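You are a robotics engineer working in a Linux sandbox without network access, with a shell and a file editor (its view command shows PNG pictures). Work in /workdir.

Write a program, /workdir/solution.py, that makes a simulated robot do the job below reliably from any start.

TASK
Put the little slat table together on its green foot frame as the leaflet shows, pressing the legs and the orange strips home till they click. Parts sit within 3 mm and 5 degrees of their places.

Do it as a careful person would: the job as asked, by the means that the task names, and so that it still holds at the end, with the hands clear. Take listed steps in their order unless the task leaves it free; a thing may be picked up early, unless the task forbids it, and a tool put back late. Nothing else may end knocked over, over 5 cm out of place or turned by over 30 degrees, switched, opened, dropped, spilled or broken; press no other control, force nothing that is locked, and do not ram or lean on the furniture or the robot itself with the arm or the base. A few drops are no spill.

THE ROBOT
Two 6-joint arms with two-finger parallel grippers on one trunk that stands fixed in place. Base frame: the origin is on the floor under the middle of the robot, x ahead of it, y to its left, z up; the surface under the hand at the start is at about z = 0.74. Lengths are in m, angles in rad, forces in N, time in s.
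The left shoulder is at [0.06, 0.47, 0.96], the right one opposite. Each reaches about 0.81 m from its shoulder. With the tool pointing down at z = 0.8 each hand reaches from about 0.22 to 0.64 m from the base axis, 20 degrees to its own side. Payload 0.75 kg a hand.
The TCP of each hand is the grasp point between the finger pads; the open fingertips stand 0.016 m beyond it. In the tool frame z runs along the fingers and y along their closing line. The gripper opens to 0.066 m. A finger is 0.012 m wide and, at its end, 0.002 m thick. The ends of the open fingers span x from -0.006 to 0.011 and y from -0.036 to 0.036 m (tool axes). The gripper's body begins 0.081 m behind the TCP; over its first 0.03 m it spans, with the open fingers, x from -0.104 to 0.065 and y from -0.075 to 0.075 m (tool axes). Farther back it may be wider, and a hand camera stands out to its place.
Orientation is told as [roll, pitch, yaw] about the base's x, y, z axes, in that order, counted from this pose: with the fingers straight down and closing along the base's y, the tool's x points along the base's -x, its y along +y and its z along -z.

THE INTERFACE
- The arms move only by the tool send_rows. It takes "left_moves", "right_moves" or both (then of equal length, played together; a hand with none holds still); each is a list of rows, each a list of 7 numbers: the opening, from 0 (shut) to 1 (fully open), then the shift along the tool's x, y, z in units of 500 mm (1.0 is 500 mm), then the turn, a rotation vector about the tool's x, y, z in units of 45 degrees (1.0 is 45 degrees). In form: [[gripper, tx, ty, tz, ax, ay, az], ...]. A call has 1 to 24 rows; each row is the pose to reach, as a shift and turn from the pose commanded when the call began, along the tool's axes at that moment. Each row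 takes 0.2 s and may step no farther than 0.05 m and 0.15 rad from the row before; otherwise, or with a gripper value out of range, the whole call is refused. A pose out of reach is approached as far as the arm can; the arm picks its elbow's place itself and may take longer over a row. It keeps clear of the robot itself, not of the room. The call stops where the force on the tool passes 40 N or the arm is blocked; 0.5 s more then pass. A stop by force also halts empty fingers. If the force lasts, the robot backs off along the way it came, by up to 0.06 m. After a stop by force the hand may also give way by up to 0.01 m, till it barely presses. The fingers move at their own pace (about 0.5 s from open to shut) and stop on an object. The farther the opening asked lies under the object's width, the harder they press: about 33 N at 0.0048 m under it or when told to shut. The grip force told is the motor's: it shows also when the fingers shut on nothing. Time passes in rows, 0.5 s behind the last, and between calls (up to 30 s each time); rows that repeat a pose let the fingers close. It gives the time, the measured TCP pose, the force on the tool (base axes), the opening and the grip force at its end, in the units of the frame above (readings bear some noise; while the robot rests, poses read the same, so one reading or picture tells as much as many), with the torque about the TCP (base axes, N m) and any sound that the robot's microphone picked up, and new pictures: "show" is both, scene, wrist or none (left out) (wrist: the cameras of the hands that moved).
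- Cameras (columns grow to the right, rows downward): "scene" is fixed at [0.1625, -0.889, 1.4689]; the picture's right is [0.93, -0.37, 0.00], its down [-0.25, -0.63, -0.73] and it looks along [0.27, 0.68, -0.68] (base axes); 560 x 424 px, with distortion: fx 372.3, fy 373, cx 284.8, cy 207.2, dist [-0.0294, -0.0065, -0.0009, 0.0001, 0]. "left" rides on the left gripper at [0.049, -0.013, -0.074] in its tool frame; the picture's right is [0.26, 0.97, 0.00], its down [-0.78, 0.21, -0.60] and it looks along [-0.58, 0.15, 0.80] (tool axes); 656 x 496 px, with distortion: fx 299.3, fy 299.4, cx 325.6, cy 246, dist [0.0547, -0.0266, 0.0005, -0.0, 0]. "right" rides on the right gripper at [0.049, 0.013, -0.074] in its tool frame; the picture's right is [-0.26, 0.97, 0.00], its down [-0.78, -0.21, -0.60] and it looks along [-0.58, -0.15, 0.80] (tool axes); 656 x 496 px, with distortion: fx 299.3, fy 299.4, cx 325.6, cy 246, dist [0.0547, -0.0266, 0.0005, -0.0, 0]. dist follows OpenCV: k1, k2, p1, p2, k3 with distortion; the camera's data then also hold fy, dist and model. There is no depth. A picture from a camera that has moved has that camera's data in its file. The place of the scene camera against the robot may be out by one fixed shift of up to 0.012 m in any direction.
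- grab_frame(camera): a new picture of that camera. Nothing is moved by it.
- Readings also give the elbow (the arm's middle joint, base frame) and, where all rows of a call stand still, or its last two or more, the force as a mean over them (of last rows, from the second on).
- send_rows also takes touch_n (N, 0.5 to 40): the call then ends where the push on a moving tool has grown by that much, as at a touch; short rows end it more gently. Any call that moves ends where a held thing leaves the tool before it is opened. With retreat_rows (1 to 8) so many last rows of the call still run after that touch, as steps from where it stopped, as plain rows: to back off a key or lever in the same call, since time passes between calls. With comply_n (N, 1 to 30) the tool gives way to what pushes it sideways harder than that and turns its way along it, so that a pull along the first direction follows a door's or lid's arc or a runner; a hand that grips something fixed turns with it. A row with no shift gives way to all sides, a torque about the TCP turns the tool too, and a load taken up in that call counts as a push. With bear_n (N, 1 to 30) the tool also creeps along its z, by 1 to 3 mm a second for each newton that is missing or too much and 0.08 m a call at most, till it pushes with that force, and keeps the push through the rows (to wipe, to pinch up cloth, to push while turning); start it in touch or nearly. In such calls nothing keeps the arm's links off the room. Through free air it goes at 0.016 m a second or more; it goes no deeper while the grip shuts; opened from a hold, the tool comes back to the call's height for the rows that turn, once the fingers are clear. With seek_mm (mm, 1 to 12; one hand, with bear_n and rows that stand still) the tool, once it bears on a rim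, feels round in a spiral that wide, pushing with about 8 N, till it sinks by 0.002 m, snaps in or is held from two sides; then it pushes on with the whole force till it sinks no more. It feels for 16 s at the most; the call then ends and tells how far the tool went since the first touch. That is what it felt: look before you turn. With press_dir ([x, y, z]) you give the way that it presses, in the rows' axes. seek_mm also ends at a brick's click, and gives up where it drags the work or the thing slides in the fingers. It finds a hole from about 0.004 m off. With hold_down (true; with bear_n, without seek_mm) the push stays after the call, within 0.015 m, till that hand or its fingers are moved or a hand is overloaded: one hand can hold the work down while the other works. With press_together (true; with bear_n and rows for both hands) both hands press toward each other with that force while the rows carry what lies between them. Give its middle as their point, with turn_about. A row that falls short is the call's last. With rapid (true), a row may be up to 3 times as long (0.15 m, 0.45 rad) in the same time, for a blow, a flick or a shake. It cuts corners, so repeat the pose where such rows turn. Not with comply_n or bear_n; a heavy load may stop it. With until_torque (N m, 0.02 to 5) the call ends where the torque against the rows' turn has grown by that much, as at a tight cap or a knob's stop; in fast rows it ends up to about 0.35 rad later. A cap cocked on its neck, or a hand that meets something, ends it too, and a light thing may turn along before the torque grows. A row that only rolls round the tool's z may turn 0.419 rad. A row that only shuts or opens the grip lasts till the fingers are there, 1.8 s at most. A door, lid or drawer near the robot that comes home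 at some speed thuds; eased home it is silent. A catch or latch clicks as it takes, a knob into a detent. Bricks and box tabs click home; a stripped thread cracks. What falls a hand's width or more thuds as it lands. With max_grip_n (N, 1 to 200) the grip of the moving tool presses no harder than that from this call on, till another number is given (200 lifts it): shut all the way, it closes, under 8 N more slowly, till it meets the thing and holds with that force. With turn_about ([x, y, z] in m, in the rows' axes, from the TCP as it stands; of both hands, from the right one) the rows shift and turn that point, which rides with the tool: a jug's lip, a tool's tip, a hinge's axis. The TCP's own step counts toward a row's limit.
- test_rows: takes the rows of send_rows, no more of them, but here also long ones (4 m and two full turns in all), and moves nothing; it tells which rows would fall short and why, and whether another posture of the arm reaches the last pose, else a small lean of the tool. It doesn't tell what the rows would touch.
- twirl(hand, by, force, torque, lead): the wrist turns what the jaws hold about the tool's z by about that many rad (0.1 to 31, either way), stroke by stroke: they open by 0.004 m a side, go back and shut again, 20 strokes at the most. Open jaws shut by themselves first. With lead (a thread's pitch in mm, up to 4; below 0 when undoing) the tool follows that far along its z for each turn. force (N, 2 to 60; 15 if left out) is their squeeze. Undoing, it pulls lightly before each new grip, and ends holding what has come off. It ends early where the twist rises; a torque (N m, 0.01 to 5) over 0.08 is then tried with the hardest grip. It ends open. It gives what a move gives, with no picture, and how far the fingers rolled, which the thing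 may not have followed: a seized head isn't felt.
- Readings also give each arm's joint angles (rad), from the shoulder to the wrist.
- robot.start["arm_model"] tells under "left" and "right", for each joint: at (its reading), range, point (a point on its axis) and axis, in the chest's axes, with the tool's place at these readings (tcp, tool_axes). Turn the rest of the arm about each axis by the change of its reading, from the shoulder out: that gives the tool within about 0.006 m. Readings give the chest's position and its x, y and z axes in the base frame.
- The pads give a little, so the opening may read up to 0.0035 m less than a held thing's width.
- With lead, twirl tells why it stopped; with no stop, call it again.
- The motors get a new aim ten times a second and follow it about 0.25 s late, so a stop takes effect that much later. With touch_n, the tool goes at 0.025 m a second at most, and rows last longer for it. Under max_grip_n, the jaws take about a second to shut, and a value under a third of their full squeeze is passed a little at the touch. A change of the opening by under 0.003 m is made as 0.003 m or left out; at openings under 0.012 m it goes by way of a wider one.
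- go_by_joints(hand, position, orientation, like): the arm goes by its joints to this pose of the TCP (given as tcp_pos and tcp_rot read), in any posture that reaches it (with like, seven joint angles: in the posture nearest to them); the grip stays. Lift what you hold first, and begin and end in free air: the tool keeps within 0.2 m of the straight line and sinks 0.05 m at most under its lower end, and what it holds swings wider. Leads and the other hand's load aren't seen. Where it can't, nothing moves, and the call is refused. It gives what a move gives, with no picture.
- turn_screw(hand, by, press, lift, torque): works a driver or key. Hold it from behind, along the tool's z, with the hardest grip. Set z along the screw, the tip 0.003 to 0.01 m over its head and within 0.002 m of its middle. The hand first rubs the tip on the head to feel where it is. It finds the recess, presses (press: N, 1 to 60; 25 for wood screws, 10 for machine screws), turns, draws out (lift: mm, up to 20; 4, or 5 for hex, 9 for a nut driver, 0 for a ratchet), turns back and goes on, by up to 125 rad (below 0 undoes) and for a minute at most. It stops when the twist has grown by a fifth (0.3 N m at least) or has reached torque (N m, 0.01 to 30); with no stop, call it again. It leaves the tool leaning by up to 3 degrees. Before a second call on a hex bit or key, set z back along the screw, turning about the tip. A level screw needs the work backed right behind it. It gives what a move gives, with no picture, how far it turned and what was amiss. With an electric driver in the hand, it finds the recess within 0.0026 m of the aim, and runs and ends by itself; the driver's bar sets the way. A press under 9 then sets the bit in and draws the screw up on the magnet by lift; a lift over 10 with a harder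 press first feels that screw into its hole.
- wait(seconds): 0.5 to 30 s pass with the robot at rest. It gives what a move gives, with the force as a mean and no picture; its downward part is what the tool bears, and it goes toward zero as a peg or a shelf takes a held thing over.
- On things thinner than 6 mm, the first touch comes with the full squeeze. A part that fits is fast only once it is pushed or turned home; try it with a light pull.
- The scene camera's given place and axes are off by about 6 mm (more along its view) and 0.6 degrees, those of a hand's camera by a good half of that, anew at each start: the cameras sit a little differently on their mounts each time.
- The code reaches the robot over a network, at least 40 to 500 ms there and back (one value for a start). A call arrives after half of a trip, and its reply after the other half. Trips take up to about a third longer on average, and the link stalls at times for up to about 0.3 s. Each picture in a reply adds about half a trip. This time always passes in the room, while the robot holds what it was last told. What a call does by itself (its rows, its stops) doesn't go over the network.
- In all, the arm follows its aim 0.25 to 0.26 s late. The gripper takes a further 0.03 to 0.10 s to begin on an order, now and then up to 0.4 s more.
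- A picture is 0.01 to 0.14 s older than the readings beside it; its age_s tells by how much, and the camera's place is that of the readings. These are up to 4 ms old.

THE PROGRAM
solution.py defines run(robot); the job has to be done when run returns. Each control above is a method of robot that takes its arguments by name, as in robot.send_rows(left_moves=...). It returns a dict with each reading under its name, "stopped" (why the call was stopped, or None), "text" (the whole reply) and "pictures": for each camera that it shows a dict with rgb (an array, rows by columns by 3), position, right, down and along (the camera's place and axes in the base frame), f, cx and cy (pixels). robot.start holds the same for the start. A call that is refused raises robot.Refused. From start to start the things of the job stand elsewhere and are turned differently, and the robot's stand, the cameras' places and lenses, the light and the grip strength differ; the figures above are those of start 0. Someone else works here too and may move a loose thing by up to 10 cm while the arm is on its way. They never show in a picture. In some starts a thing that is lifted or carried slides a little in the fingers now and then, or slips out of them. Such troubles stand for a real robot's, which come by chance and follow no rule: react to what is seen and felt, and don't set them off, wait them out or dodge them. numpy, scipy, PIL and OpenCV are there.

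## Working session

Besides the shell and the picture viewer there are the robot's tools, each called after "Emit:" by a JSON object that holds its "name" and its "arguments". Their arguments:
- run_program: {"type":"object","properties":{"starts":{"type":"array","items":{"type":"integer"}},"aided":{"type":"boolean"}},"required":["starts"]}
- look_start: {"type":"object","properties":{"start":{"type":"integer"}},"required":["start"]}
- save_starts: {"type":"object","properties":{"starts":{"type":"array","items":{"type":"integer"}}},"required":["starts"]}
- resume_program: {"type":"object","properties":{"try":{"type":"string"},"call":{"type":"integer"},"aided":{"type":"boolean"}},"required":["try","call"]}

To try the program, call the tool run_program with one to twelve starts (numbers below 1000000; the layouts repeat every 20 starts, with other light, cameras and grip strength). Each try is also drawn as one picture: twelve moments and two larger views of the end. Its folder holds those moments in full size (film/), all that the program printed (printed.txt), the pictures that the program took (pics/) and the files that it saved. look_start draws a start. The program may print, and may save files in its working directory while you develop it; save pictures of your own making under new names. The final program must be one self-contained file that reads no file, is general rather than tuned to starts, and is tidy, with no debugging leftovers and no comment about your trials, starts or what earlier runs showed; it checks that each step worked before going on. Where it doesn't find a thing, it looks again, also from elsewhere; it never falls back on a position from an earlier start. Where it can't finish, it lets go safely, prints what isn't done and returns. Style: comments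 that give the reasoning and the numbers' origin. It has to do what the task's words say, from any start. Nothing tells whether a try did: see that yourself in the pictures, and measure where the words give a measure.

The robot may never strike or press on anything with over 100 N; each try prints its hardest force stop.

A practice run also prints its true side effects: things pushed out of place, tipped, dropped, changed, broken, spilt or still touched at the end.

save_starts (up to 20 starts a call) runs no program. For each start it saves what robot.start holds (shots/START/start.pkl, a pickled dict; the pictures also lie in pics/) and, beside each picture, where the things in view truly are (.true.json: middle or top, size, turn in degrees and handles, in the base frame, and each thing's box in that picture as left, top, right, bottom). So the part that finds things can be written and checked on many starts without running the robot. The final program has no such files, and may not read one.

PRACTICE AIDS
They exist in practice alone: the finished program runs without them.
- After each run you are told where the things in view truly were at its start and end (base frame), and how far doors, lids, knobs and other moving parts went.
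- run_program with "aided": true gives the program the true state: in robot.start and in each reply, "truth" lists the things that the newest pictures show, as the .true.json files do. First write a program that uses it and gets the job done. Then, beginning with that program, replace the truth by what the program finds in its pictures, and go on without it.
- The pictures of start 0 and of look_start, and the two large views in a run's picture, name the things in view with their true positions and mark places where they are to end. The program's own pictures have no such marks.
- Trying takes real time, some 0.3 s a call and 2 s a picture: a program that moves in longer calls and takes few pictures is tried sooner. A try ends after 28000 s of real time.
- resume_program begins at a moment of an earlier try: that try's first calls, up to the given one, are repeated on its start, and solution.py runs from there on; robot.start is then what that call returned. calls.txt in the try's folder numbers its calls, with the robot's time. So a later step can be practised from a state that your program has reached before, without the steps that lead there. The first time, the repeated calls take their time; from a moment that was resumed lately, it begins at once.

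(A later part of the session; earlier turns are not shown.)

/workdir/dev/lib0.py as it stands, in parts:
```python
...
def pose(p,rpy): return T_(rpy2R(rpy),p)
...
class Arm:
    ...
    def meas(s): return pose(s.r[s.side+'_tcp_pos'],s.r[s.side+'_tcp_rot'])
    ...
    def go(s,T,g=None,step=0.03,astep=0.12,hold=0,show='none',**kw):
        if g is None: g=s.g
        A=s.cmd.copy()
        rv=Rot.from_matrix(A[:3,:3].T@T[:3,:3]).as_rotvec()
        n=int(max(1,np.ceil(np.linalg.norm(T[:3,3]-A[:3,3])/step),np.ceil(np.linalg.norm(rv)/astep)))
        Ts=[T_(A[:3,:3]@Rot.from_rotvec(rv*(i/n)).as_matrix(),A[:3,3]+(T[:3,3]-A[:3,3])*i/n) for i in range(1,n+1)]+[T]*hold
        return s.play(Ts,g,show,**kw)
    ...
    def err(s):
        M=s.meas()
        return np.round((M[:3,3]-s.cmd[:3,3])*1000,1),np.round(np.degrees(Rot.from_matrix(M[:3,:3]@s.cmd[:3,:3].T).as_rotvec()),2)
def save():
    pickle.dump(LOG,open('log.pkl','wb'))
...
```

```bash
cd /workdir; cat dev/fing2.py dev/fing3.py dev/a6.py dev/mm.py dev/crop.py dev/lay.py; ls runs/006_start19 runs/006_start19/pics | head -100
```

```text
import sys;sys.path.insert(0,'dev')
from vis1 import *
from lib0 import *
import pickle
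np.set_printoptions(precision=2,suppress=True,linewidth=200)
def Enom(side):
    s=1 if side=='right' else -1
    R=np.array([[-.2562*s,.9666,0],[-.7758,-.2056*s,-.5966],[-.5767,-.1528*s,.8025]]).T;u,_,v=np.linalg.svd(R)
    return T_(u@v,[.0487,.0128*s,-.0738])
CUES['finger']=lambda c:-lum(c)*1.5-2*(c.max(-1)-c.min(-1))/(c.max(-1)+20)
def fpts(d,w):
    P=[];Tn=[];O=[]
    d0=d
    for s in(-1,1):
        d={k[1:]:v for k,v in d0.items() if k[0]=='mp'[s>0]}
        y=lambda t:s*(w/2+d['dy']+t)
        A=np.array([d['xa'],y(0),d['zt']]);B=np.array([d['xb'],y(0),d['zt']+d['dz']])
        for p,q,o,n,(f0,f1) in [(A,B,[0,0,1],10,(.15,.85)),(B,[d['xb2'],y(d['y2']),-.03],[-1,0,0],30,(.04,.9)),([d['xa'],y(d['t0']),d['zt']],[d['xa2'],y(d['t1']),-.02],[1,s,0.5],30,(.06,.95))]:
            p,q=np.array(p),np.array(q);P.append(p+np.linspace(f0,f1,n)[:,None]*(q-p));Tn+= [q-p]*n;O+=[o]*n
    return np.vstack(P),np.array(Tn)*20,np.array(O,float)
D={a+k:v for a in 'mp' for k,v in dict(xa=.008,xb=-.002,zt=.016,dz=0,dy=0,xb2=-.011,y2=0,t0=.0005,xa2=.0155,t1=.016).items()}
def fobs(p,T,d,w,R):
    P,Tn,O=fpts(d,w);uv,n,Pc=normals(p,T,P,Tn,O);ok=(uv>5).all(1)&(uv<[650,490]).all(1);idx=np.flatnonzero(ok)
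    off,q=candidates(p,uv[idx],n[idx],np.array(['finger']*len(idx)),R,K=1);g=q[:,0]>.3
    return idx[g],(uv[idx]+off*n[idx])[g],n[idx][g]
if __name__=='__main__':
    G=[]
    for r in ['006_start19','006_start16']:
        L=pickle.load(open(f'runs/{r}/log.pkl','rb'))
        for side in ['right','left']:
            G.append((side,[(x[2][side+'_gripper_width'],Pic(x[2]['pictures'][side])) for x in L if x[0]==side and side in x[2]['pictures']][:3]))
    for s in range(20):
        d=pickle.load(open(f'shots/{s}/start.pkl','rb'))
        for side in ['right','left']: G.append((side,[(.0659,Pic(d['pictures'][side]))]))
    # hand-picked start for the long edges
    from scipy.optimize import least_squares
    p=G[0][1][0][1];E=Enom('right');X=[np.zeros(6) for g in G];X[0][:3]=[.007,.001,-.0075]
    T0=inv(E)@twist(X[0])
    def line_res(x):
        d=dict(D,xb2=x[0],xa2=x[1],t1=x[2]);out=[]
        for w,e,pt in [(.0659,(10,39),(163,496)),(.0659,(40,69),(0,301)),(.0659,(80,109),(597,496)),(.0659,(110,139),(656,146)),(.033,(40,69),(40,310)),(.033,(110,139),(620,186))]:
            uv=p.proj(ap(T0,fpts(d,w)[0][list(e)]));t=uv[1]-uv[0];out.append(np.cross(np.r_[t/np.linalg.norm(t),0],np.r_[pt-uv[0],0])[2])
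        return out
    #r=least_squares(line_res,[-.025,.022,.02]);print(r.x,r.fun);D.update(xb2=r.x[0],xa2=r.x[1],t1=r.x[2])
    free=[a+k for a in 'mp' for k in ['xa','xb','zt','dy','xb2','t0','xa2','t1','y2','dz']]
    for R in (36,24,14,8,5,3,3,2.5):
        obs=[[fobs(p,inv(Enom(side))@twist(x),D,w,R) for w,p in ps] for (side,ps),x in zip(G,X)]
        def gres(d,j,x):
            side,ps=G[j];T=inv(Enom(side))@twist(x)
            return np.concatenate([((p.proj(ap(T,fpts(d,w)[0][o[0]]))-o[1])*o[2]).sum(1) for (w,p),o in zip(ps,obs[j])])
        for it in range(3):
            n=len(free)+6*len(G);H=np.zeros((n,n));b=np.zeros(n);med=[]
            for j in range(len(G)):
                r=gres(D,j,X[j]);J=np.zeros((len(r),n));med.append(np.median(np.abs(r)))
                if R<20:
                  for i,k in enumerate(free): J[:,i]=(gres(dict(D,**{k:D[k]+1e-7}),j,X[j])-r)/1e-7
                o=len(free)+6*j
                for i in range(6): J[:,o+i]=(gres(D,j,X[j]+np.eye(6)[i]*1e-7)-r)/1e-7
                w=1/(1+(r/(R*.2))**2)/(R*.3)**2*4;H+=J.T@(J*w[:,None]);b+=J.T@(w*r)
                pr=1/np.array([.0035]*3+[.006]*3)**2;H[o:o+6,o:o+6]+=np.diag(pr);b[o:o+6]+=pr*X[j]
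            dx=-np.linalg.solve(H+np.eye(n)*1e3,b)
            for i,k in enumerate(free): D[k]+=dx[i]
            X=[x+dx[len(free)+6*j:][:6] for j,x in enumerate(X)]
        if R==2.5: print(R,{k:round(float(v)*1000,2) for k,v in D.items()},np.median(med),np.max(med))
    print(np.array(X)[:4]*1000,np.std(X,0)*1000,np.mean(X[0::2],0)*1000,np.mean(X[1::2],0)*1000,np.array(med)[:8])
    pickle.dump((D,X),open('dev/fing.pkl','wb'))
    for j in (0,1,2,3):
        side,ps=G[j];T=inv(Enom(side))@twist(X[j])
        for (w,p),o in zip(ps,obs[j]):
            r=((p.proj(ap(T,fpts(D,w)[0][o[0]]))-o[1])*o[2]).sum(1);b=np.digitize(o[0],[10,40,70,80,110])
            print(j,w,np.array([np.median(r[b==k]) if (b==k).any() else 9 for k in range(6)]))
import sys;sys.path.insert(0,'dev')
from fing2 import *
from scipy.optimize import least_squares
D,X=pickle.load(open('dev/fing.pkl','rb'))
S={}
for j,(r,side) in enumerate([(r,s) for r in ['006_start19','006_start16'] for s in ['right','left']]):
    L=pickle.load(open(f'runs/{r}/log.pkl','rb'))
    S[j]=(inv(Enom(side))@twist(X[j]),[(x[2][side+'_gripper_width'],Pic(x[2]['pictures'][side])) for x in L if x[0]==side and side in x[2]['pictures']][:5])
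def tri(j,obs):
    T,ps=S[j];p=ps[0][1]
    r=least_squares(lambda x:np.concatenate([p.proj(ap(T,x*[1,s,1]+[0,s*w/2,0]))-uv for s,w,uv in obs]),np.array([.02,.01,-.04]));return r.x*1000,np.abs(r.fun).max()
print('knuckle inner',tri(3,[(-1,.033,(239,246)),(-1,0,(356,267)),(-1,.066,(78,213))]))
print('knuckle outer',tri(3,[(-1,.033,(62,201)),(-1,0,(216,232))]))
BLADE=np.array([[8.3,0,16.2],[8.3,2.5,16.2],[-1.5,0,16.2],[-1.5,2.5,16.2],[21,7,-45],[21,29,-45],[-27,7,-55],[-27,30,-55]])/1000
KN=np.array([[x,y,z] for x,z in [(17,-27),(27,-38),(30,-46),(30,-56),(10,-56)] for y in(5.5,27)])/1000
def mask(p,T,w):
    m=np.zeros((p.h,p.w),np.uint8)
    for s in(-1,1):
        for H in(BLADE,KN):
            P=H*[1,s,1]+[0,s*w/2,0];f=np.linspace(0,1,7)[:,None,None,None]
            Q=ap(T,(P[:,None]*f+P[None]*(1-f)).reshape(-1,3));Q=Q[Q[:,2]>0.004]
            uv=Q[:,:2]/Q[:,2:]*p.f*1.015+p.c
            cv2.fillConvexPoly(m,cv2.convexHull(np.round(uv).astype(np.int32)),1)
    return m
ims=[]
for j,k in [(0,0),(0,2),(0,3),(3,0),(3,2),(3,3)]:
    T,ps=S[j];w,p=ps[k];im=p.rgb[:,:,::-1].astype(np.uint8).copy()
    cv2.drawContours(im,cv2.findContours(mask(p,T,w),cv2.RETR_LIST,cv2.CHAIN_APPROX_NONE)[0],-1,(255,0,255),1);ims.append(im)
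cv2.imwrite('v/a.png',np.vstack([np.hstack(ims[:3]),np.hstack(ims[3:])]))
import sys;sys.path.insert(0,'dev')
from a5 import *
from scipy.optimize import least_squares
def grav(side,q):
    P,A=axes(side,q);T=fk(side,q);w=P[3];e=P[2];s=P[0]
    ms=[(0.8,(s+e)*.5+(e-s)*.2,1),(0.35,e+(w-e)*.35,2),(0.4,e+(w-e)*.8,3),(0.7,w+(T[:3,3]-w)*.5-T[:3,0]*0.01,5)]
    return np.array([sum(np.cross(c-P[j],[0,0,-9.81*m])@A[j] for m,c,k in ms if k>=j) for j in range(6)])
def dpose(A,B): # error of B against A, object origin in camera frame
    return np.r_[B[:3,3]-A[:3,3],Rot.from_matrix(B[:3,:3]@A[:3,:3].T).as_rotvec()]
for run in ['005_start9','005_start19']:
    for side in ['right','left']:
        D=[d for d in load(run,side) if d['f']['n']>150];E=np.array([d['E'] for d in D])
        Em=T_(Rot.from_matrix(E[:,:3,:3]).mean().as_matrix(),E[:,:3,3].mean(0))
        Q=np.array([ik(side,d['C']@inv(Em)) for d in D]);TAU=np.array([grav(side,q) for q in Q]);LAG=np.array([ik(side,d['cmd'])-q for d,q in zip(D,Q)]);DIR=np.sign([ik(side,d['cmd'])-ik(side,d['prev']) for d in D])
        W=D[0]['f']['W']
        for name,X in [('const',None),('tau',TAU/10),('sgn tau',np.tanh(TAU/0.05)),('dir',DIR),('sin',np.sin(Q)),('lag',LAG*100)]:
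            def res(x,raw=False):
                out=[]
                for i,(d,q) in enumerate(zip(D,Q)):
                    qq=q+x[:6]+(0 if X is None else x[15:21]*X[i])
                    C=fk(side,qq)@Em@twist(x[6:12]);Wp=W@T_(Rz(x[14]),[x[12],x[13],0])
                    out.append(dpose(d['f']['T'],inv(C)@Wp))
                out=np.array(out)
                if raw: return out
                return np.r_[(out/[.0005,.0005,.001,.004,.004,.002]).ravel(),x[:6]/.05,x[6:9]/.003,x[9:12]/.006,x[12:15]/[.0003,.0003,.005],x[15:]/.05]
            s=least_squares(res,np.zeros(21),loss='soft_l1');r=res(s.x,True)
            print(run,side,name,round(s.cost),'mad',np.median(np.abs(r),0)*1480,'b',s.x[:6]*1000,*(('he',s.x[6:12]*1000) if X is None else ('k',s.x[15:]*1000)))
import sys,cv2,numpy as np
# usage: mm.py out cols scale rot files...
out,cols,sc,rot=sys.argv[1],int(sys.argv[2]),float(sys.argv[3]),int(sys.argv[4])
ims=[]
for f in sys.argv[5:]:
    im=cv2.imread(f)
    if rot: im=im[::-1,::-1].copy()
    im=cv2.resize(im,(int(656*sc),int(496*sc)),interpolation=cv2.INTER_CUBIC if sc>=1 else cv2.INTER_AREA)
    cv2.putText(im,f.split('/')[-1][:-4],(5,18),0,0.6,(0,255,255),2)
    ims.append(im)
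while len(ims)%cols: ims.append(ims[0]*0)
cv2.imwrite(out,np.vstack([np.hstack(ims[i:i+cols]) for i in range(0,len(ims),cols)]))
import sys,cv2,numpy as np
# crop.py out scale w h  file x y  file x y ...
out,sc,w,h=sys.argv[1],int(sys.argv[2]),int(sys.argv[3]),int(sys.argv[4])
a=sys.argv[5:];ims=[]
for i in range(0,len(a),3):
    im=cv2.copyMakeBorder(cv2.imread(a[i]),300,300,300,300,0);x,y=int(a[i+1])+300,int(a[i+2])+300
    ims.append(cv2.resize(im[y-h//2:y+h//2,x-w//2:x+w//2],None,fx=sc,fy=sc,interpolation=cv2.INTER_NEAREST))
cols=min(len(ims),max(1,1600//(w*sc)))
while len(ims)%cols: ims.append(ims[0]*0)
cv2.imwrite(out,np.vstack([np.hstack(ims[i:i+cols]) for i in range(0,len(ims),cols)]))
import json, numpy as np
for s in range(20):
    allt={}
    for c in ['scene','left','right']:
        for x in json.load(open(f'shots/{s}/pics/000_{c}.true.json'))['things']:
            allt[(x['name'],tuple(x['centre']))]=x
    t=list(allt.values())
    def g(n): return ' '.join(f"({x['centre'][0]:.3f},{x['centre'][1]:.3f},{x['yaw']:.0f})" for x in t if x['name']==n)
    print(s,'F',g('foot frame'),'R',g('pegged rail'),'K',g('keeper strip'))
    print('    L',g('table leg'),' rest',g('slat rest'), set(x['name'] for x in t)-{'foot frame','pegged rail','keeper strip','table leg','slat rest','pale slat','dark slat'})
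    sl=sorted([x for x in t if x['name'].endswith(' slat')],key=lambda x:x['centre'][1])
    print('    S',''.join(x['name'][0] for x in sl),sl[0]['centre'],sl[-1]['centre'],sl[0]['yaw'], set(tuple(x['size']) for x in t).__len__())
runs/006_start19:
calls.txt
film
film.png
log.pkl
pics
printed.txt
solution.py

runs/006_start19/pics:
000_left.json
000_left.png
000_right.json
000_right.png
000_scene.json
000_scene.png
008_right.json
008_right.png
009_right.json
009_right.png
010_right.json
010_right.png
011_right.json
011_right.png
013_right.json
013_right.png
016_left.json
016_left.png
018_left.json
018_left.png
019_left.json
019_left.png
020_left.json
020_left.png
021_left.json
021_left.png
028_right.json
028_right.png
031_right.json
031_right.png
035_right.json
035_right.png
040_right.json
040_right.png
044_right.json
044_right.png
047_right.json
047_right.png
051_right.json
051_right.png
055_right.json
055_right.png
059_right.json
059_right.png
063_right.json
063_right.png
067_right.json
067_right.png
070_right.json
070_right.png
074_right.json
074_right.png
078_right.json
078_right.png
081_right.json
081_right.png
085_right.json
085_right.png
089_left.json
089_left.png
092_left.json
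092_left.png
096_left.json
096_left.png
100_left.json
100_left.png
103_left.json
103_left.png
107_left.json
107_left.png
```

View /workdir/start0/pics/000_scene.png

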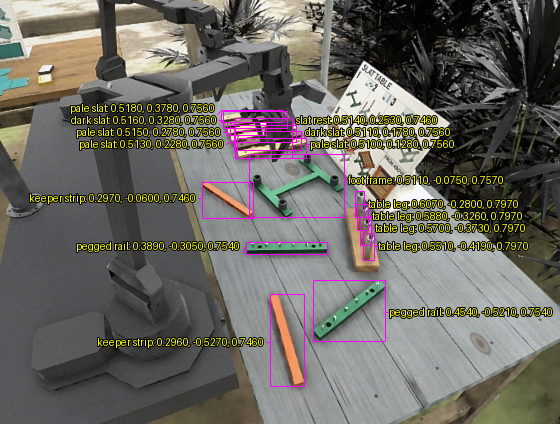

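```bash
cd /workdir; P=runs/006_start19/pics; python dev/mm.py v/a.png 3 1 0 $P/028_right.png $P/031_right.png $P/035_right.png $P/040_right.png $P/044_right.png $P/047_right.png; python dev/mm.py v/b.png 3 1 0 $P/067_right.png $P/070_right.png $P/074_right.png $P/078_right.png $P/081_right.png $P/085_right.png; python dev/mm.py v/c.png 3 1 0 $P/089_left.png $P/092_left.png $P/096_left.png $P/100_left.png $P/103_left.png $P/107_left.png; python dev/lay.py
```

```text
0 F (0.511,-0.075,13) R (0.389,-0.305,-111) (0.454,-0.521,-73) K (0.297,-0.060,26) (0.296,-0.527,-7)
    L (0.607,-0.280,-112) (0.588,-0.326,-112) (0.570,-0.373,-112) (0.551,-0.419,-112)  rest (0.514,0.253,-92) set()
    S pdppdp [0.51, 0.128, 0.756] [0.518, 0.378, 0.756] -2.0 6
1 F (0.398,0.109,109) R (0.368,-0.080,-100) (0.372,-0.224,-84) K (0.384,-0.169,-90) (0.419,-0.402,-6)
    L (0.587,-0.094,-100) (0.578,-0.143,-100) (0.569,-0.192,-100) (0.560,-0.242,-100)  rest (0.379,0.424,-96) set()
    S pdppdp [0.365, 0.3, 0.756] [0.392, 0.549, 0.756] -6.0 6
2 F (0.472,-0.013,94) R (0.393,-0.429,-98) (0.363,-0.327,-93) K (0.291,-0.143,160) (0.338,-0.376,-89)
    L (0.566,-0.174,-94) (0.563,-0.224,-94) (0.559,-0.273,-94) (0.555,-0.323,-94)  rest (0.377,0.306,-84) set()
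    S pdppdp [0.39, 0.182, 0.756] [0.365, 0.431, 0.756] 6.0 6
3 F (0.454,0.027,174) R (0.285,-0.188,-81) (0.333,-0.308,-91) K (0.301,-0.265,-91) (0.318,-0.391,-115)
    L (0.512,-0.155,-97) (0.505,-0.204,-97) (0.499,-0.254,-97) (0.493,-0.304,-97)  rest  {'leg holder'}
    S pdppdp [0.332, 0.206, 0.756] [0.412, 0.443, 0.756] -19.0 6
4 F (0.469,-0.090,-92) R (0.420,-0.258,-90) (0.557,-0.565,85) K (0.477,-0.356,-114) (0.451,-0.447,-99)
    L (0.625,-0.303,-85) (0.629,-0.352,-85) (0.633,-0.402,-85) (0.637,-0.452,-85)  rest  {'leg holder'}
    S pdppdp [0.453, 0.09, 0.756] [0.404, 0.336, 0.756] 11.0 6
5 F (0.325,-0.043,1) R (0.278,-0.187,-99) (0.310,-0.354,-88) K (0.305,-0.275,-96) (0.367,-0.495,-75)
    L (0.496,-0.215,-88) (0.497,-0.265,-88) (0.499,-0.315,-88) (0.500,-0.365,-88)  rest  {'leg holder'}
    S pdppdp [0.409, 0.177, 0.756] [0.406, 0.427, 0.756] 1.0 6
6 F (0.417,-0.085,-1) R (0.278,-0.288,-102) (0.288,-0.481,-88) K (0.338,-0.378,-71) (0.411,-0.552,-90)
    L (0.505,-0.248,-76) (0.517,-0.296,-76) (0.529,-0.345,-76) (0.542,-0.393,-76)  rest  {'leg holder'}
    S pdppdp [0.393, 0.13, 0.756] [0.423, 0.378, 0.756] -7.0 6
7 F (0.435,-0.070,-90) R (0.347,-0.526,-44) (0.325,-0.307,-122) K (0.518,-0.209,90) (0.640,-0.429,-151)
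    L (0.528,-0.287,-93) (0.525,-0.337,-93) (0.522,-0.387,-93) (0.519,-0.437,-93)  rest (0.407,0.213,-98) set()
    S pdppdp [0.389, 0.089, 0.756] [0.425, 0.336, 0.756] -8.0 6
8 F (0.518,0.019,-105) R (0.329,-0.157,-80) (0.369,-0.278,-95) K (0.390,-0.443,82) (0.377,-0.366,-92)
    L (0.563,-0.187,-97) (0.557,-0.237,-97) (0.550,-0.286,-97) (0.544,-0.336,-97)  rest (0.416,0.327,-79) set()
    S pdppdp [0.439, 0.204, 0.756] [0.392, 0.45, 0.756] 11.0 6
9 F (0.376,0.030,-114) R (0.291,-0.159,-85) (0.292,-0.260,-90) K (0.291,-0.217,-94) (0.377,-0.420,-107)
    L (0.476,-0.160,-91) (0.475,-0.210,-91) (0.474,-0.260,-91) (0.474,-0.310,-91)  rest  {'leg holder'}
    S pdppdp [0.321, 0.208, 0.756] [0.325, 0.458, 0.756] -1.0 6
10 F (0.481,0.019,-100) R (0.398,-0.156,-89) (0.416,-0.504,102) K (0.415,-0.270,-63) (0.407,-0.400,-64)
    L (0.568,-0.211,-76) (0.580,-0.260,-76) (0.592,-0.308,-76) (0.604,-0.357,-76)  rest (0.500,0.325,-105) set()
    S pdppdp [0.467, 0.205, 0.756] [0.533, 0.446, 0.756] -15.0 6
11 F (0.501,0.023,97) R (0.414,-0.173,89) (0.424,-0.290,-108) K (0.451,-0.123,-89) (0.445,-0.393,83)
    L (0.611,-0.184,-86) (0.614,-0.234,-86) (0.617,-0.284,-86) (0.620,-0.333,-86)  rest (0.564,0.354,-93) set()
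    S pdppdp [0.558, 0.229, 0.756] [0.571, 0.479, 0.756] -3.0 6
12 F (0.492,0.028,-63) R (0.358,-0.154,-90) (0.371,-0.259,-87) K (0.335,-0.199,-88) (0.428,-0.406,-20)
    L (0.559,-0.200,-97) (0.553,-0.250,-97) (0.547,-0.299,-97) (0.541,-0.349,-97)  rest (0.391,0.343,-97) set()
    S pdppdp [0.376, 0.219, 0.756] [0.407, 0.467, 0.756] -7.0 6
13 F (0.339,-0.071,-13) R (0.320,-0.249,-100) (0.299,-0.368,-89) K (0.278,-0.317,-91) (0.267,-0.499,166)
    L (0.527,-0.291,-91) (0.527,-0.341,-91) (0.526,-0.391,-91) (0.526,-0.441,-91)  rest (0.363,0.278,-76) set()
    S pdppdp [0.393, 0.156, 0.756] [0.333, 0.399, 0.756] 14.0 6
14 F (0.472,0.079,-11) R (0.304,-0.129,-70) (0.575,-0.349,-83) K (0.278,0.113,18) (0.334,-0.349,66)
    L (0.508,-0.104,-106) (0.494,-0.153,-106) (0.481,-0.201,-106) (0.467,-0.249,-106)  rest  {'leg holder'}
    S pdppdp [0.401, 0.265, 0.756] [0.389, 0.514, 0.756] 3.0 6
15 F (0.456,-0.009,-177) R (0.245,-0.082,37) (0.557,-0.321,-3) K (0.323,-0.221,-83) (0.281,-0.384,-113)
    L (0.488,-0.181,-88) (0.489,-0.231,-88) (0.490,-0.281,-88) (0.492,-0.331,-88)  rest (0.357,0.298,-77) set()
    S pdppdp [0.385, 0.176, 0.756] [0.33, 0.42, 0.756] 13.0 6
16 F (0.303,-0.068,180) R (0.374,-0.213,-90) (0.337,-0.318,-97) K (0.315,-0.265,-91) (0.401,-0.468,-65)
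    L (0.529,-0.129,-87) (0.532,-0.179,-87) (0.535,-0.229,-87) (0.537,-0.278,-87)  rest (0.351,0.247,-101) set()
    S pdppdp [0.328, 0.125, 0.756] [0.375, 0.37, 0.756] -11.0 6
17 F (0.412,-0.018,20) R (0.288,-0.207,-101) (0.300,-0.353,-97) K (0.341,-0.274,-89) (0.312,-0.471,71)
    L (0.541,-0.211,-99) (0.533,-0.260,-99) (0.525,-0.310,-99) (0.517,-0.359,-99)  rest (0.422,0.299,-101) set()
    S pdppdp [0.398, 0.176, 0.756] [0.445, 0.422, 0.756] -11.0 6
18 F (0.382,-0.126,-99) R (0.279,-0.360,-88) (0.304,-0.433,-90) K (0.314,-0.560,80) (0.261,-0.495,-97)
    L (0.478,-0.306,-85) (0.482,-0.356,-85) (0.490,-0.456,-85)  rest (0.392,0.202,-103) {'leg holder'}
    S pdppdp [0.363, 0.081, 0.756] [0.42, 0.324, 0.756] -13.0 7
19 F (0.414,0.071,-80) R (0.322,-0.111,-83) (0.337,-0.249,-83) K (0.275,-0.188,-91) (0.341,-0.379,-121)
    L (0.515,-0.133,-86) (0.519,-0.183,-86) (0.523,-0.232,-86) (0.526,-0.282,-86)  rest (0.334,0.387,-86) set()
    S pdppdp [0.342, 0.263, 0.756] [0.326, 0.512, 0.756] 4.0 6
```

View /workdir/v/a.png

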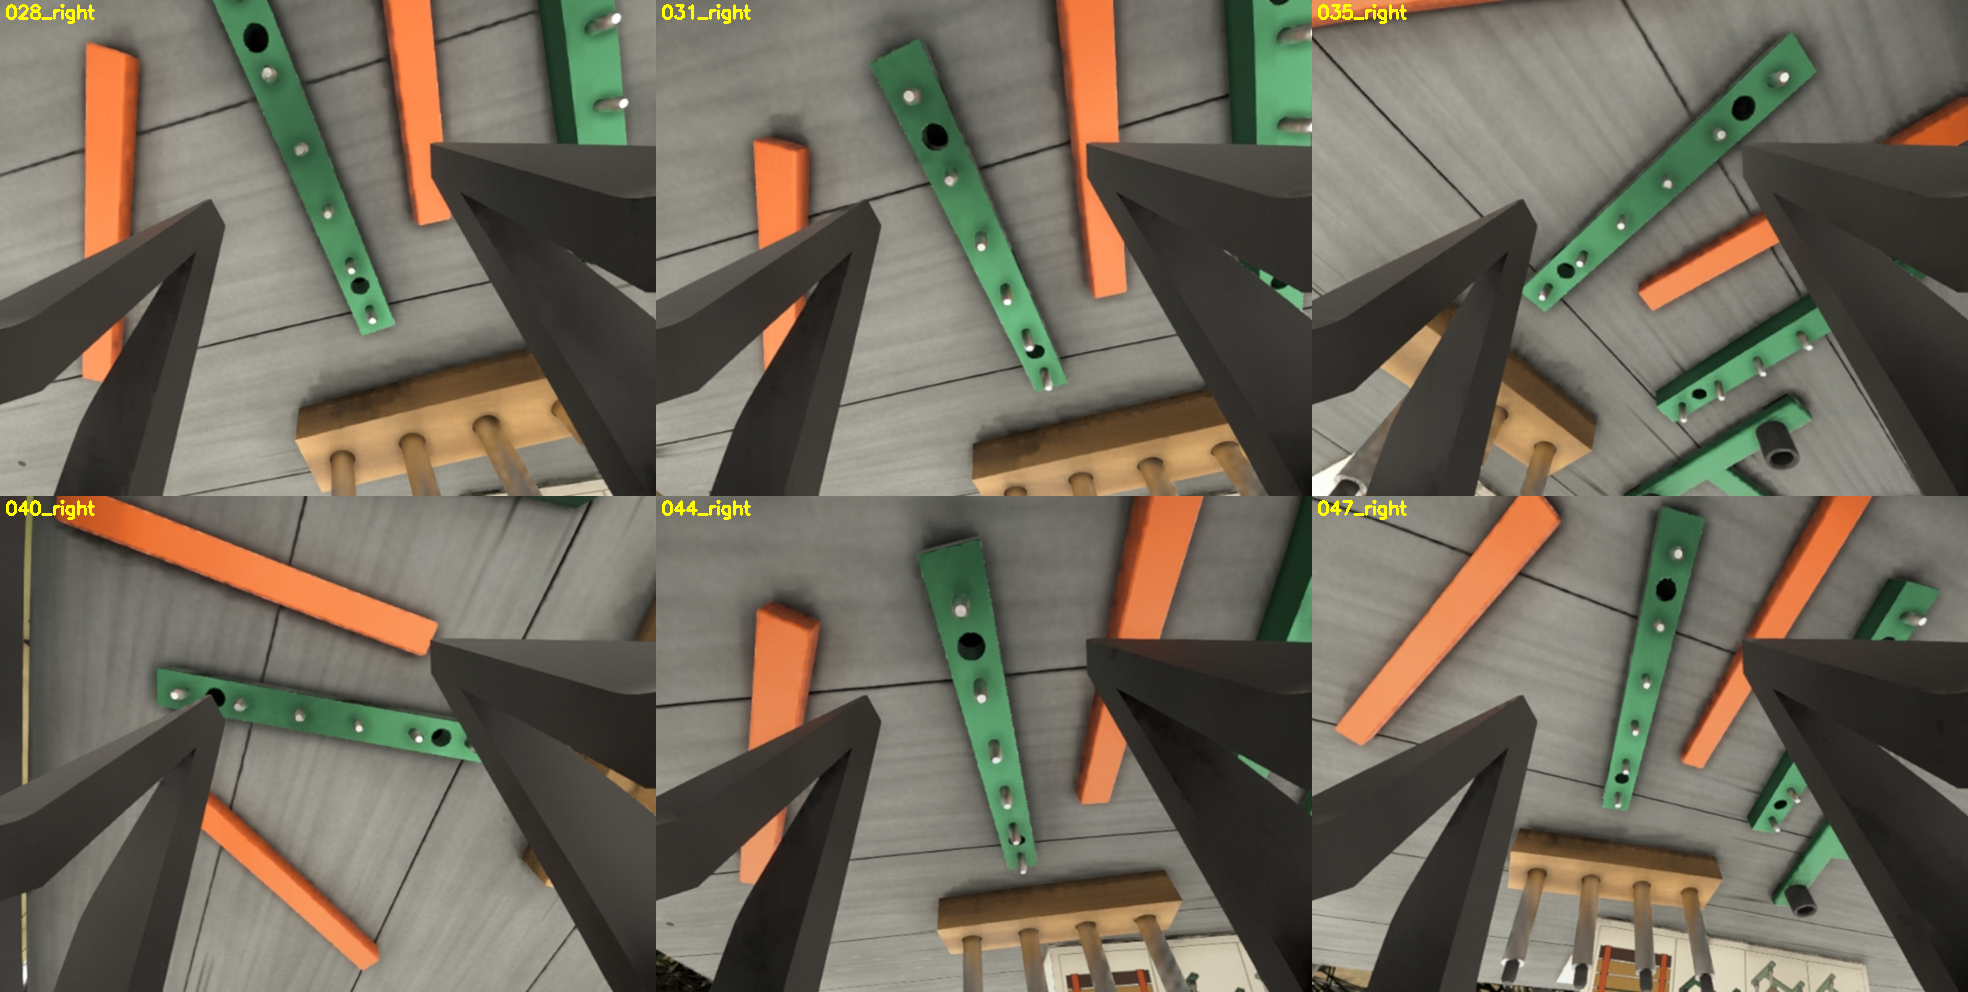

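View /workdir/v/b.png

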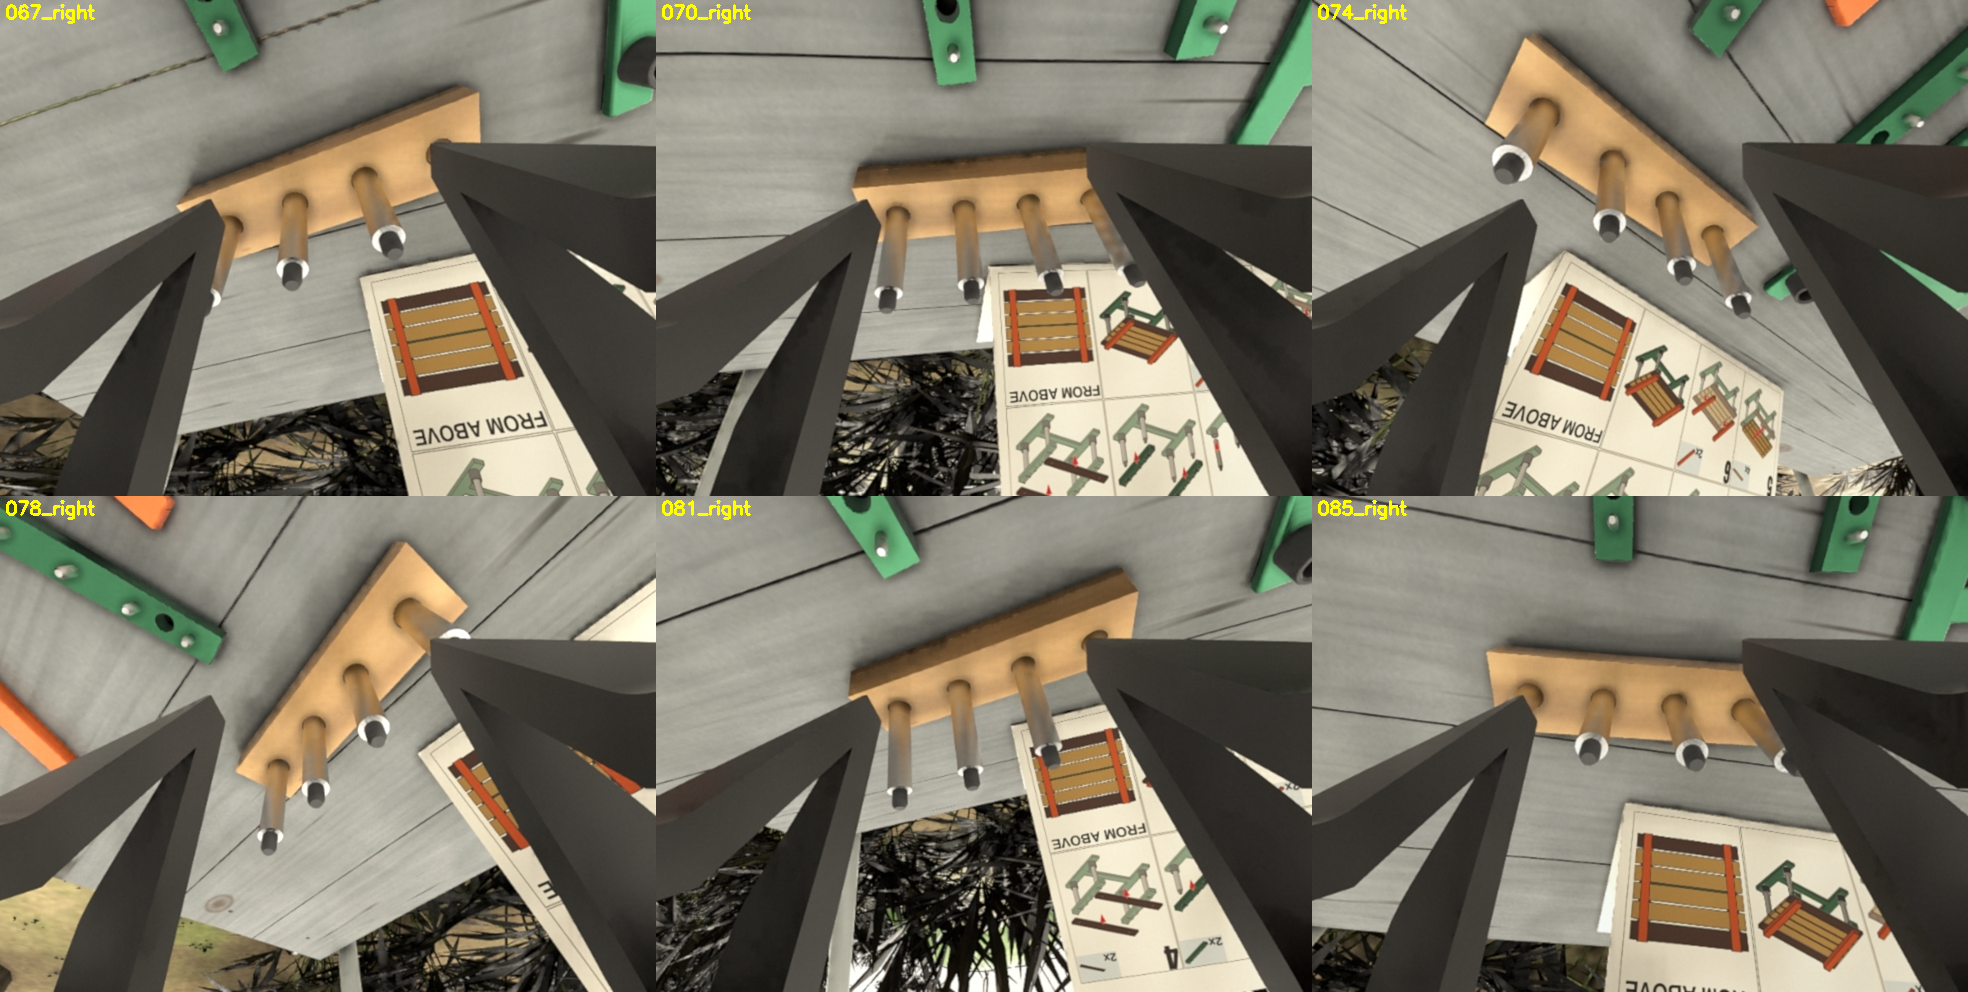

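View /workdir/v/c.png

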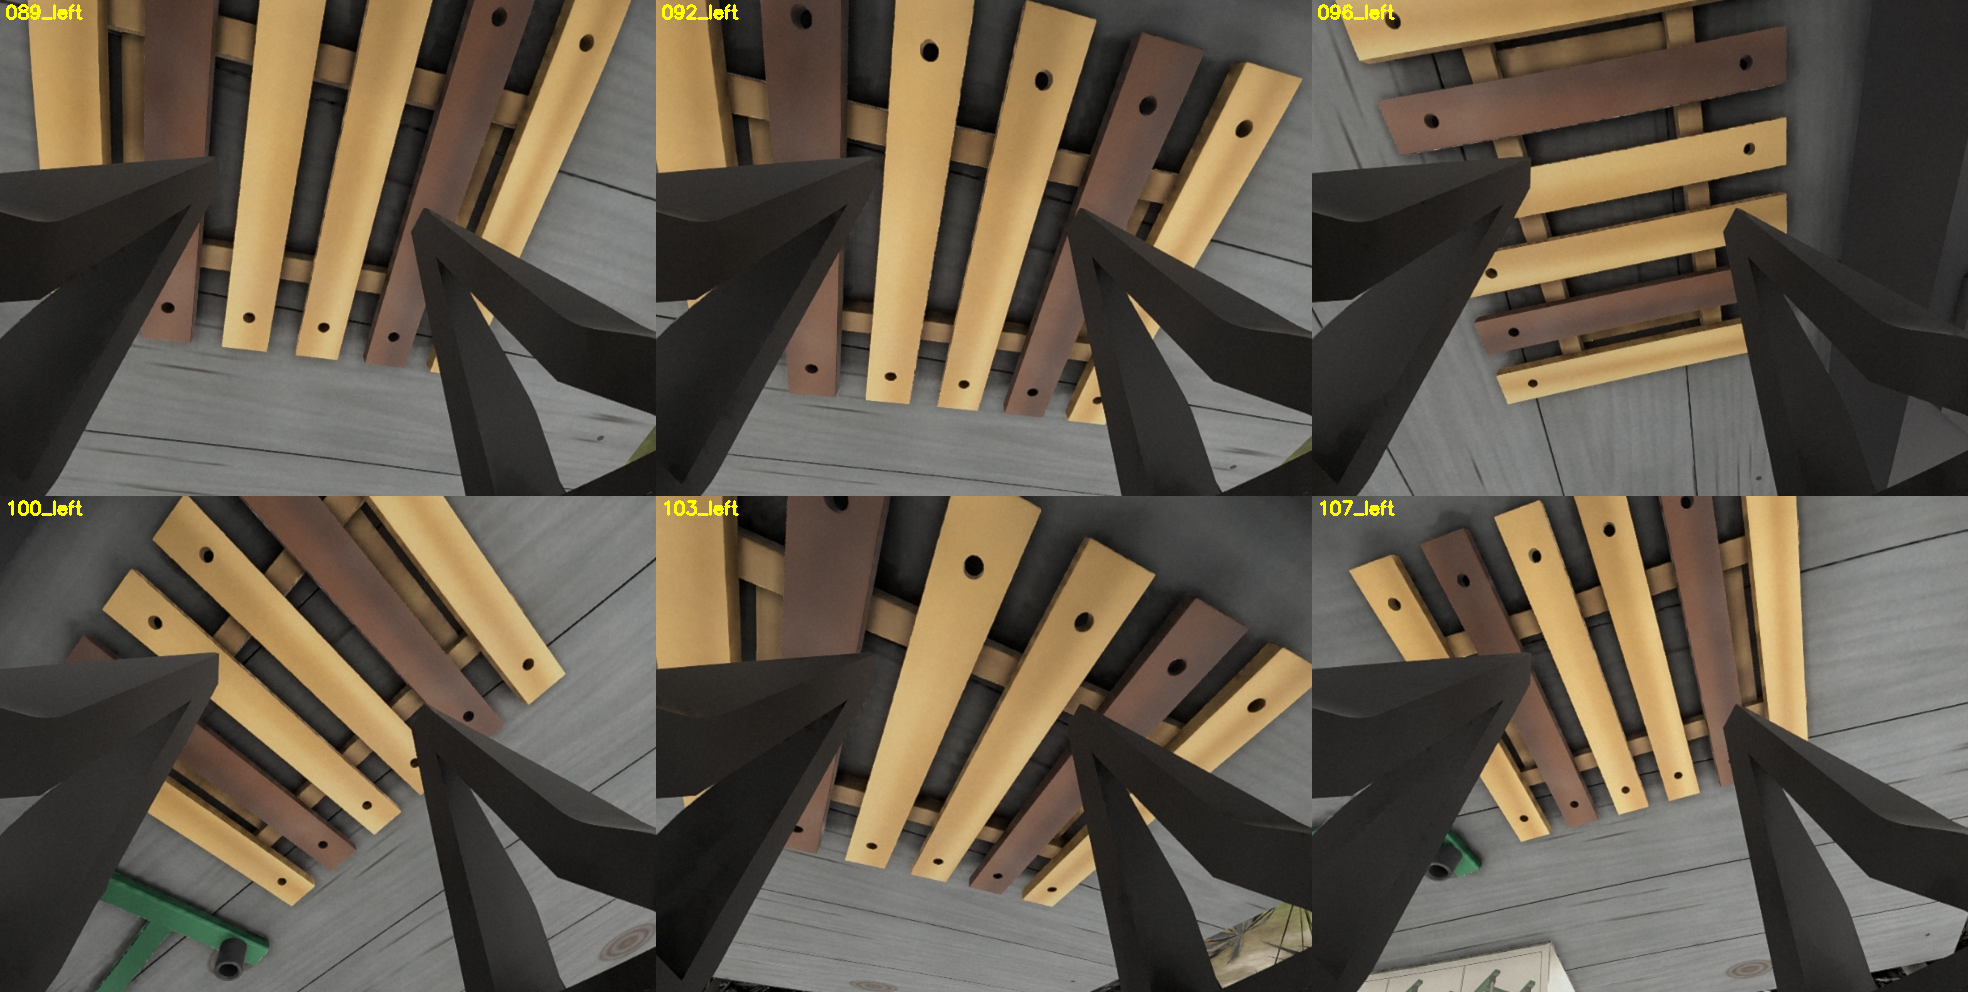

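```bash
cd /workdir; cat > dev/e5.py <<'EOF'
def run(robot):
    tr=robot.start['truth']
    get=lambda n:[t for t in tr if t['name']==n]
    R=Arm(robot,'right');L=Arm(robot,'left')
    L.go(pose([0.33,0.4,1.02],[0,0,0]))
    f=get('foot frame')[0];c=f['centre'];yaw=np.radians(f['yaw'])
    def st(t): print(t,R.r['stopped'],np.round(R.r['right_tcp_pos'],4),R.err(),R.r['right_ft_force'],R.r.get('right_mean force'),R.r['right_gripper_width'],R.r['right_grip_force'],round(R.r['time_s'],1))
    R.go(pose([c[0],c[1],0.85],[0,0,yaw]),show='wrist',hold=1);st('hover')
    t=robot.test_rows(right_moves=[[1,0,0,0.02,0,0,0],[1,-0.9,0,0.02,0,0,0]]);print(t)
    R.go(pose([c[0],c[1],0.79],[0,0,yaw]),show='wrist',hold=1);st('low')
    R.go(pose([c[0],c[1],0.735],[0,0,yaw]),touch_n=6,step=0.004);st('touch');print(R.r['text'])
    R.cmd=R.meas()
    R.go(R.cmd,hold=3);st('hold')
    T=R.cmd.copy();T[2,3]+=0.012;R.go(T,hold=1,show='wrist');st('up')
    R.go(R.cmd,g=0,hold=4,show='wrist');st('grip')
    T=R.cmd.copy();T[2,3]+=0.05;R.go(T,hold=1,show='both');st('lift')
    z=R.cmd[2,3]
    R.go(pose([c[0]+0.09,c[1]+0.01,z],[0,0,yaw+0.9]),hold=1,show='both');st('moved')
    R.go(pose([c[0]+0.09,c[1]+0.01,z-0.055],[0,0,yaw+0.9]),step=0.005,hold=1);st('down')
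    R.go(R.cmd,g=1,hold=4);st('open')
    T=R.cmd.copy();T[2,3]+=0.12;R.go(T,hold=1,show='wrist');st('lift')
    p=[0.35,-0.25,0.95]
    r=robot.go_by_joints(hand='right',position=p,orientation=[0,0,0.3]);print(r['text']);R.r=r;R.cmd=pose(p,[0,0,0.3]);st('joints')
    for d in (.03,-.03,0):
        R.go(pose(np.add(p,d),[0,0,0.3]),hold=1);st('after')
    save()
EOF
cat dev/lib0.py dev/e5.py > solution.py
```

```text
(no output)
```

Emit:
{"name": "run_program", "arguments": {"starts": [5], "aided": true}}

```text
start 5: the program ran to its end; ended at 36 s after 17 calls; force stops 0; side effects: none; picture: runs/007_start5/film.png
truly, at the start (base frame, m): foot frame middle [0.325, -0.043, 0.757], turned 1.0 degrees; pegged rail middle [0.278, -0.187, 0.754], turned -99.0 degrees; pegged rail middle [0.31, -0.354, 0.754], turned -88.0 degrees; dark slat middle [0.406, 0.377, 0.756], turned 1.0 degrees; pale slat middle [0.406, 0.427, 0.756], turned 1.0 degrees; pale slat middle [0.407, 0.327, 0.756], turned 1.0 degrees; pale slat middle [0.408, 0.277, 0.756], turned 1.0 degrees; pale slat middle [0.409, 0.177, 0.756], turned 1.0 degrees; dark slat middle [0.408, 0.227, 0.756], turned 1.0 degrees; table leg middle [0.496, -0.215, 0.797], turned -88.0 degrees; table leg middle [0.497, -0.265, 0.797], turned -88.0 degrees; table leg middle [0.499, -0.315, 0.797], turned -88.0 degrees; table leg middle [0.5, -0.365, 0.797], turned -88.0 degrees; keeper strip middle [0.305, -0.275, 0.746], turned -96.0 degrees; keeper strip middle [0.367, -0.495, 0.746], turned -75.0 degrees; leg holder middle [0.498, -0.29, 0.753], turned -88.0 degrees
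truly, at the end (base frame, m): foot frame middle [0.412, -0.03, 0.757], turned 53.0 degrees; pegged rail middle [0.278, -0.187, 0.754], turned -99.0 degrees; pegged rail middle [0.31, -0.354, 0.754], turned -88.0 degrees; dark slat middle [0.406, 0.377, 0.756], turned 1.0 degrees; pale slat middle [0.406, 0.427, 0.756], turned 1.0 degrees; pale slat middle [0.407, 0.327, 0.756], turned 1.0 degrees; pale slat middle [0.408, 0.277, 0.756], turned 1.0 degrees; pale slat middle [0.409, 0.177, 0.756], turned 1.0 degrees; dark slat middle [0.408, 0.227, 0.756], turned 1.0 degrees; table leg middle [0.496, -0.215, 0.797], turned -88.0 degrees; table leg middle [0.497, -0.265, 0.797], turned -88.0 degrees; table leg middle [0.499, -0.315, 0.797], turned -88.0 degrees; table leg middle [0.5, -0.365, 0.797], turned -88.0 degrees; keeper strip middle [0.305, -0.275, 0.746], turned -96.0 degrees; keeper strip middle [0.367, -0.495, 0.746], turned -75.0 degrees; leg holder middle [0.498, -0.29, 0.753], turned -88.0 degrees
 12 (right hand): the force on the tool changed by as much as was asked; the commanded pose now lies on the row's line, as far along as the tool got
hold None [ 0.3288 -0.0418  0.7582] (array([0., 0., 0.]), array([-0.  , -0.  ,  0.11])) [0.6, 0.9, 1.1] [0.38, -0.06, 1.83] 0.0659 0.0 12.4
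up None [ 0.3277 -0.044   0.761 ] (array([-1.1, -2.2, -9.2]), array([-0.69,  0.33, -0.  ])) [3.4, 4.1, -2.9] None 0.0659 0.1 13.6
grip None [ 0.328  -0.0443  0.7615] (array([-0.8, -2.5, -8.7]), array([-0.69,  0.39, -0.06])) [2.4, 3.5, 0.0] [2.4, 4.09, -0.79] 0.0218 31.2 16.1
lift None [ 0.3261 -0.0475  0.8022] (array([ -2.7,  -5.7, -18. ]), array([-1.68,  1.06, -0.11])) [0.5, -0.2, -6.7] None 0.0218 31.0 17.7
moved None [ 0.4106 -0.0338  0.8189] (array([-4.4, -0.8, -1.3]), array([-0.34,  0.4 , -0.14])) [-7.2, -7.3, -2.7] None 0.0218 30.9 20.8
down None [ 0.4135 -0.0301  0.769 ] (array([-1.5,  2.9,  3.8]), array([ 0.39, -0.15, -0.14])) [0.2, -0.1, -1.3] None 0.0218 30.9 24.5
open None [ 0.4129 -0.031   0.7688] (array([-2.1,  2. ,  3.6]), array([ 0.07,  0.09, -0.26])) [-5.3, -5.7, 1.6] [-4.7, -5.16, 1.18] 0.0656 0.1 26.8
lift None [ 0.4109 -0.0341  0.8685] (array([ -4.1,  -1.1, -16.7]), array([-1.29,  1.14, -0.26])) [0.1, 0.4, -3.2] None 0.0656 0.1 28.6
time_s: 31.0
left_tcp_pos: [0.3296, 0.3994, 1.0187]
left_tcp_rot: [-0.014, 0.004, 0.004]
left_ft_force: [0.9, -0.5, 0.0]
left_torque: [0.01, 0.04, 0.02]
left_gripper_width: 0.0659
left_grip_force: 0.0
left_joint angles: [0.244, -0.253, 0.0, 1.981, 0.016, 1.415, 0.244]
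left_elbow: [0.0429, 0.4738, 1.2651]
right_tcp_pos: [0.3482, -0.2489, 0.9413]
right_tcp_rot: [-0.01, 0.022, 0.307]
right_ft_force: [3.7, 3.1, -0.3]
right_torque: [0.01, 0.09, 0.03]
right_gripper_width: 0.0656
right_grip_force: 0.0
right_joint angles: [0.656, 0.103, 0.0, 1.848, -0.002, 1.216, 0.349]
right_elbow: [0.1311, -0.4149, 1.2519]
chest position: [0.0, -0.0, 0.9599]
chest axes: [[1.0, 0.0, 0.0], [0.0, 1.0, 0.0], [0.0, 0.0, 1.0]]
joints None [ 0.3482 -0.2489  0.9413] (array([-1.8,  1.1, -8.7]), array([-0.92,  1.03,  0.41])) [3.7, 3.1, -0.3] None 0.0656 0.0 31.0
after None [ 0.3768 -0.2238  0.9726] (array([-3.2, -3.8, -7.4]), array([-0.8 ,  0.83, -0.05])) [-3.6, -3.6, -0.8] None 0.0656 0.0 32.4
after None [ 0.3185 -0.2807  0.9133] (array([-1.5, -0.7, -6.7]), array([-0.85,  1.  , -0.17])) [4.1, 3.9, -0.5] None 0.0656 0.0 34.3
after None [ 0.3471 -0.2546  0.9452] (array([-2.9, -4.6, -4.8]), array([-0.65,  0.76, -0.05])) [-2.4, -3.4, -0.8] None 0.0656 0.1 35.7
```

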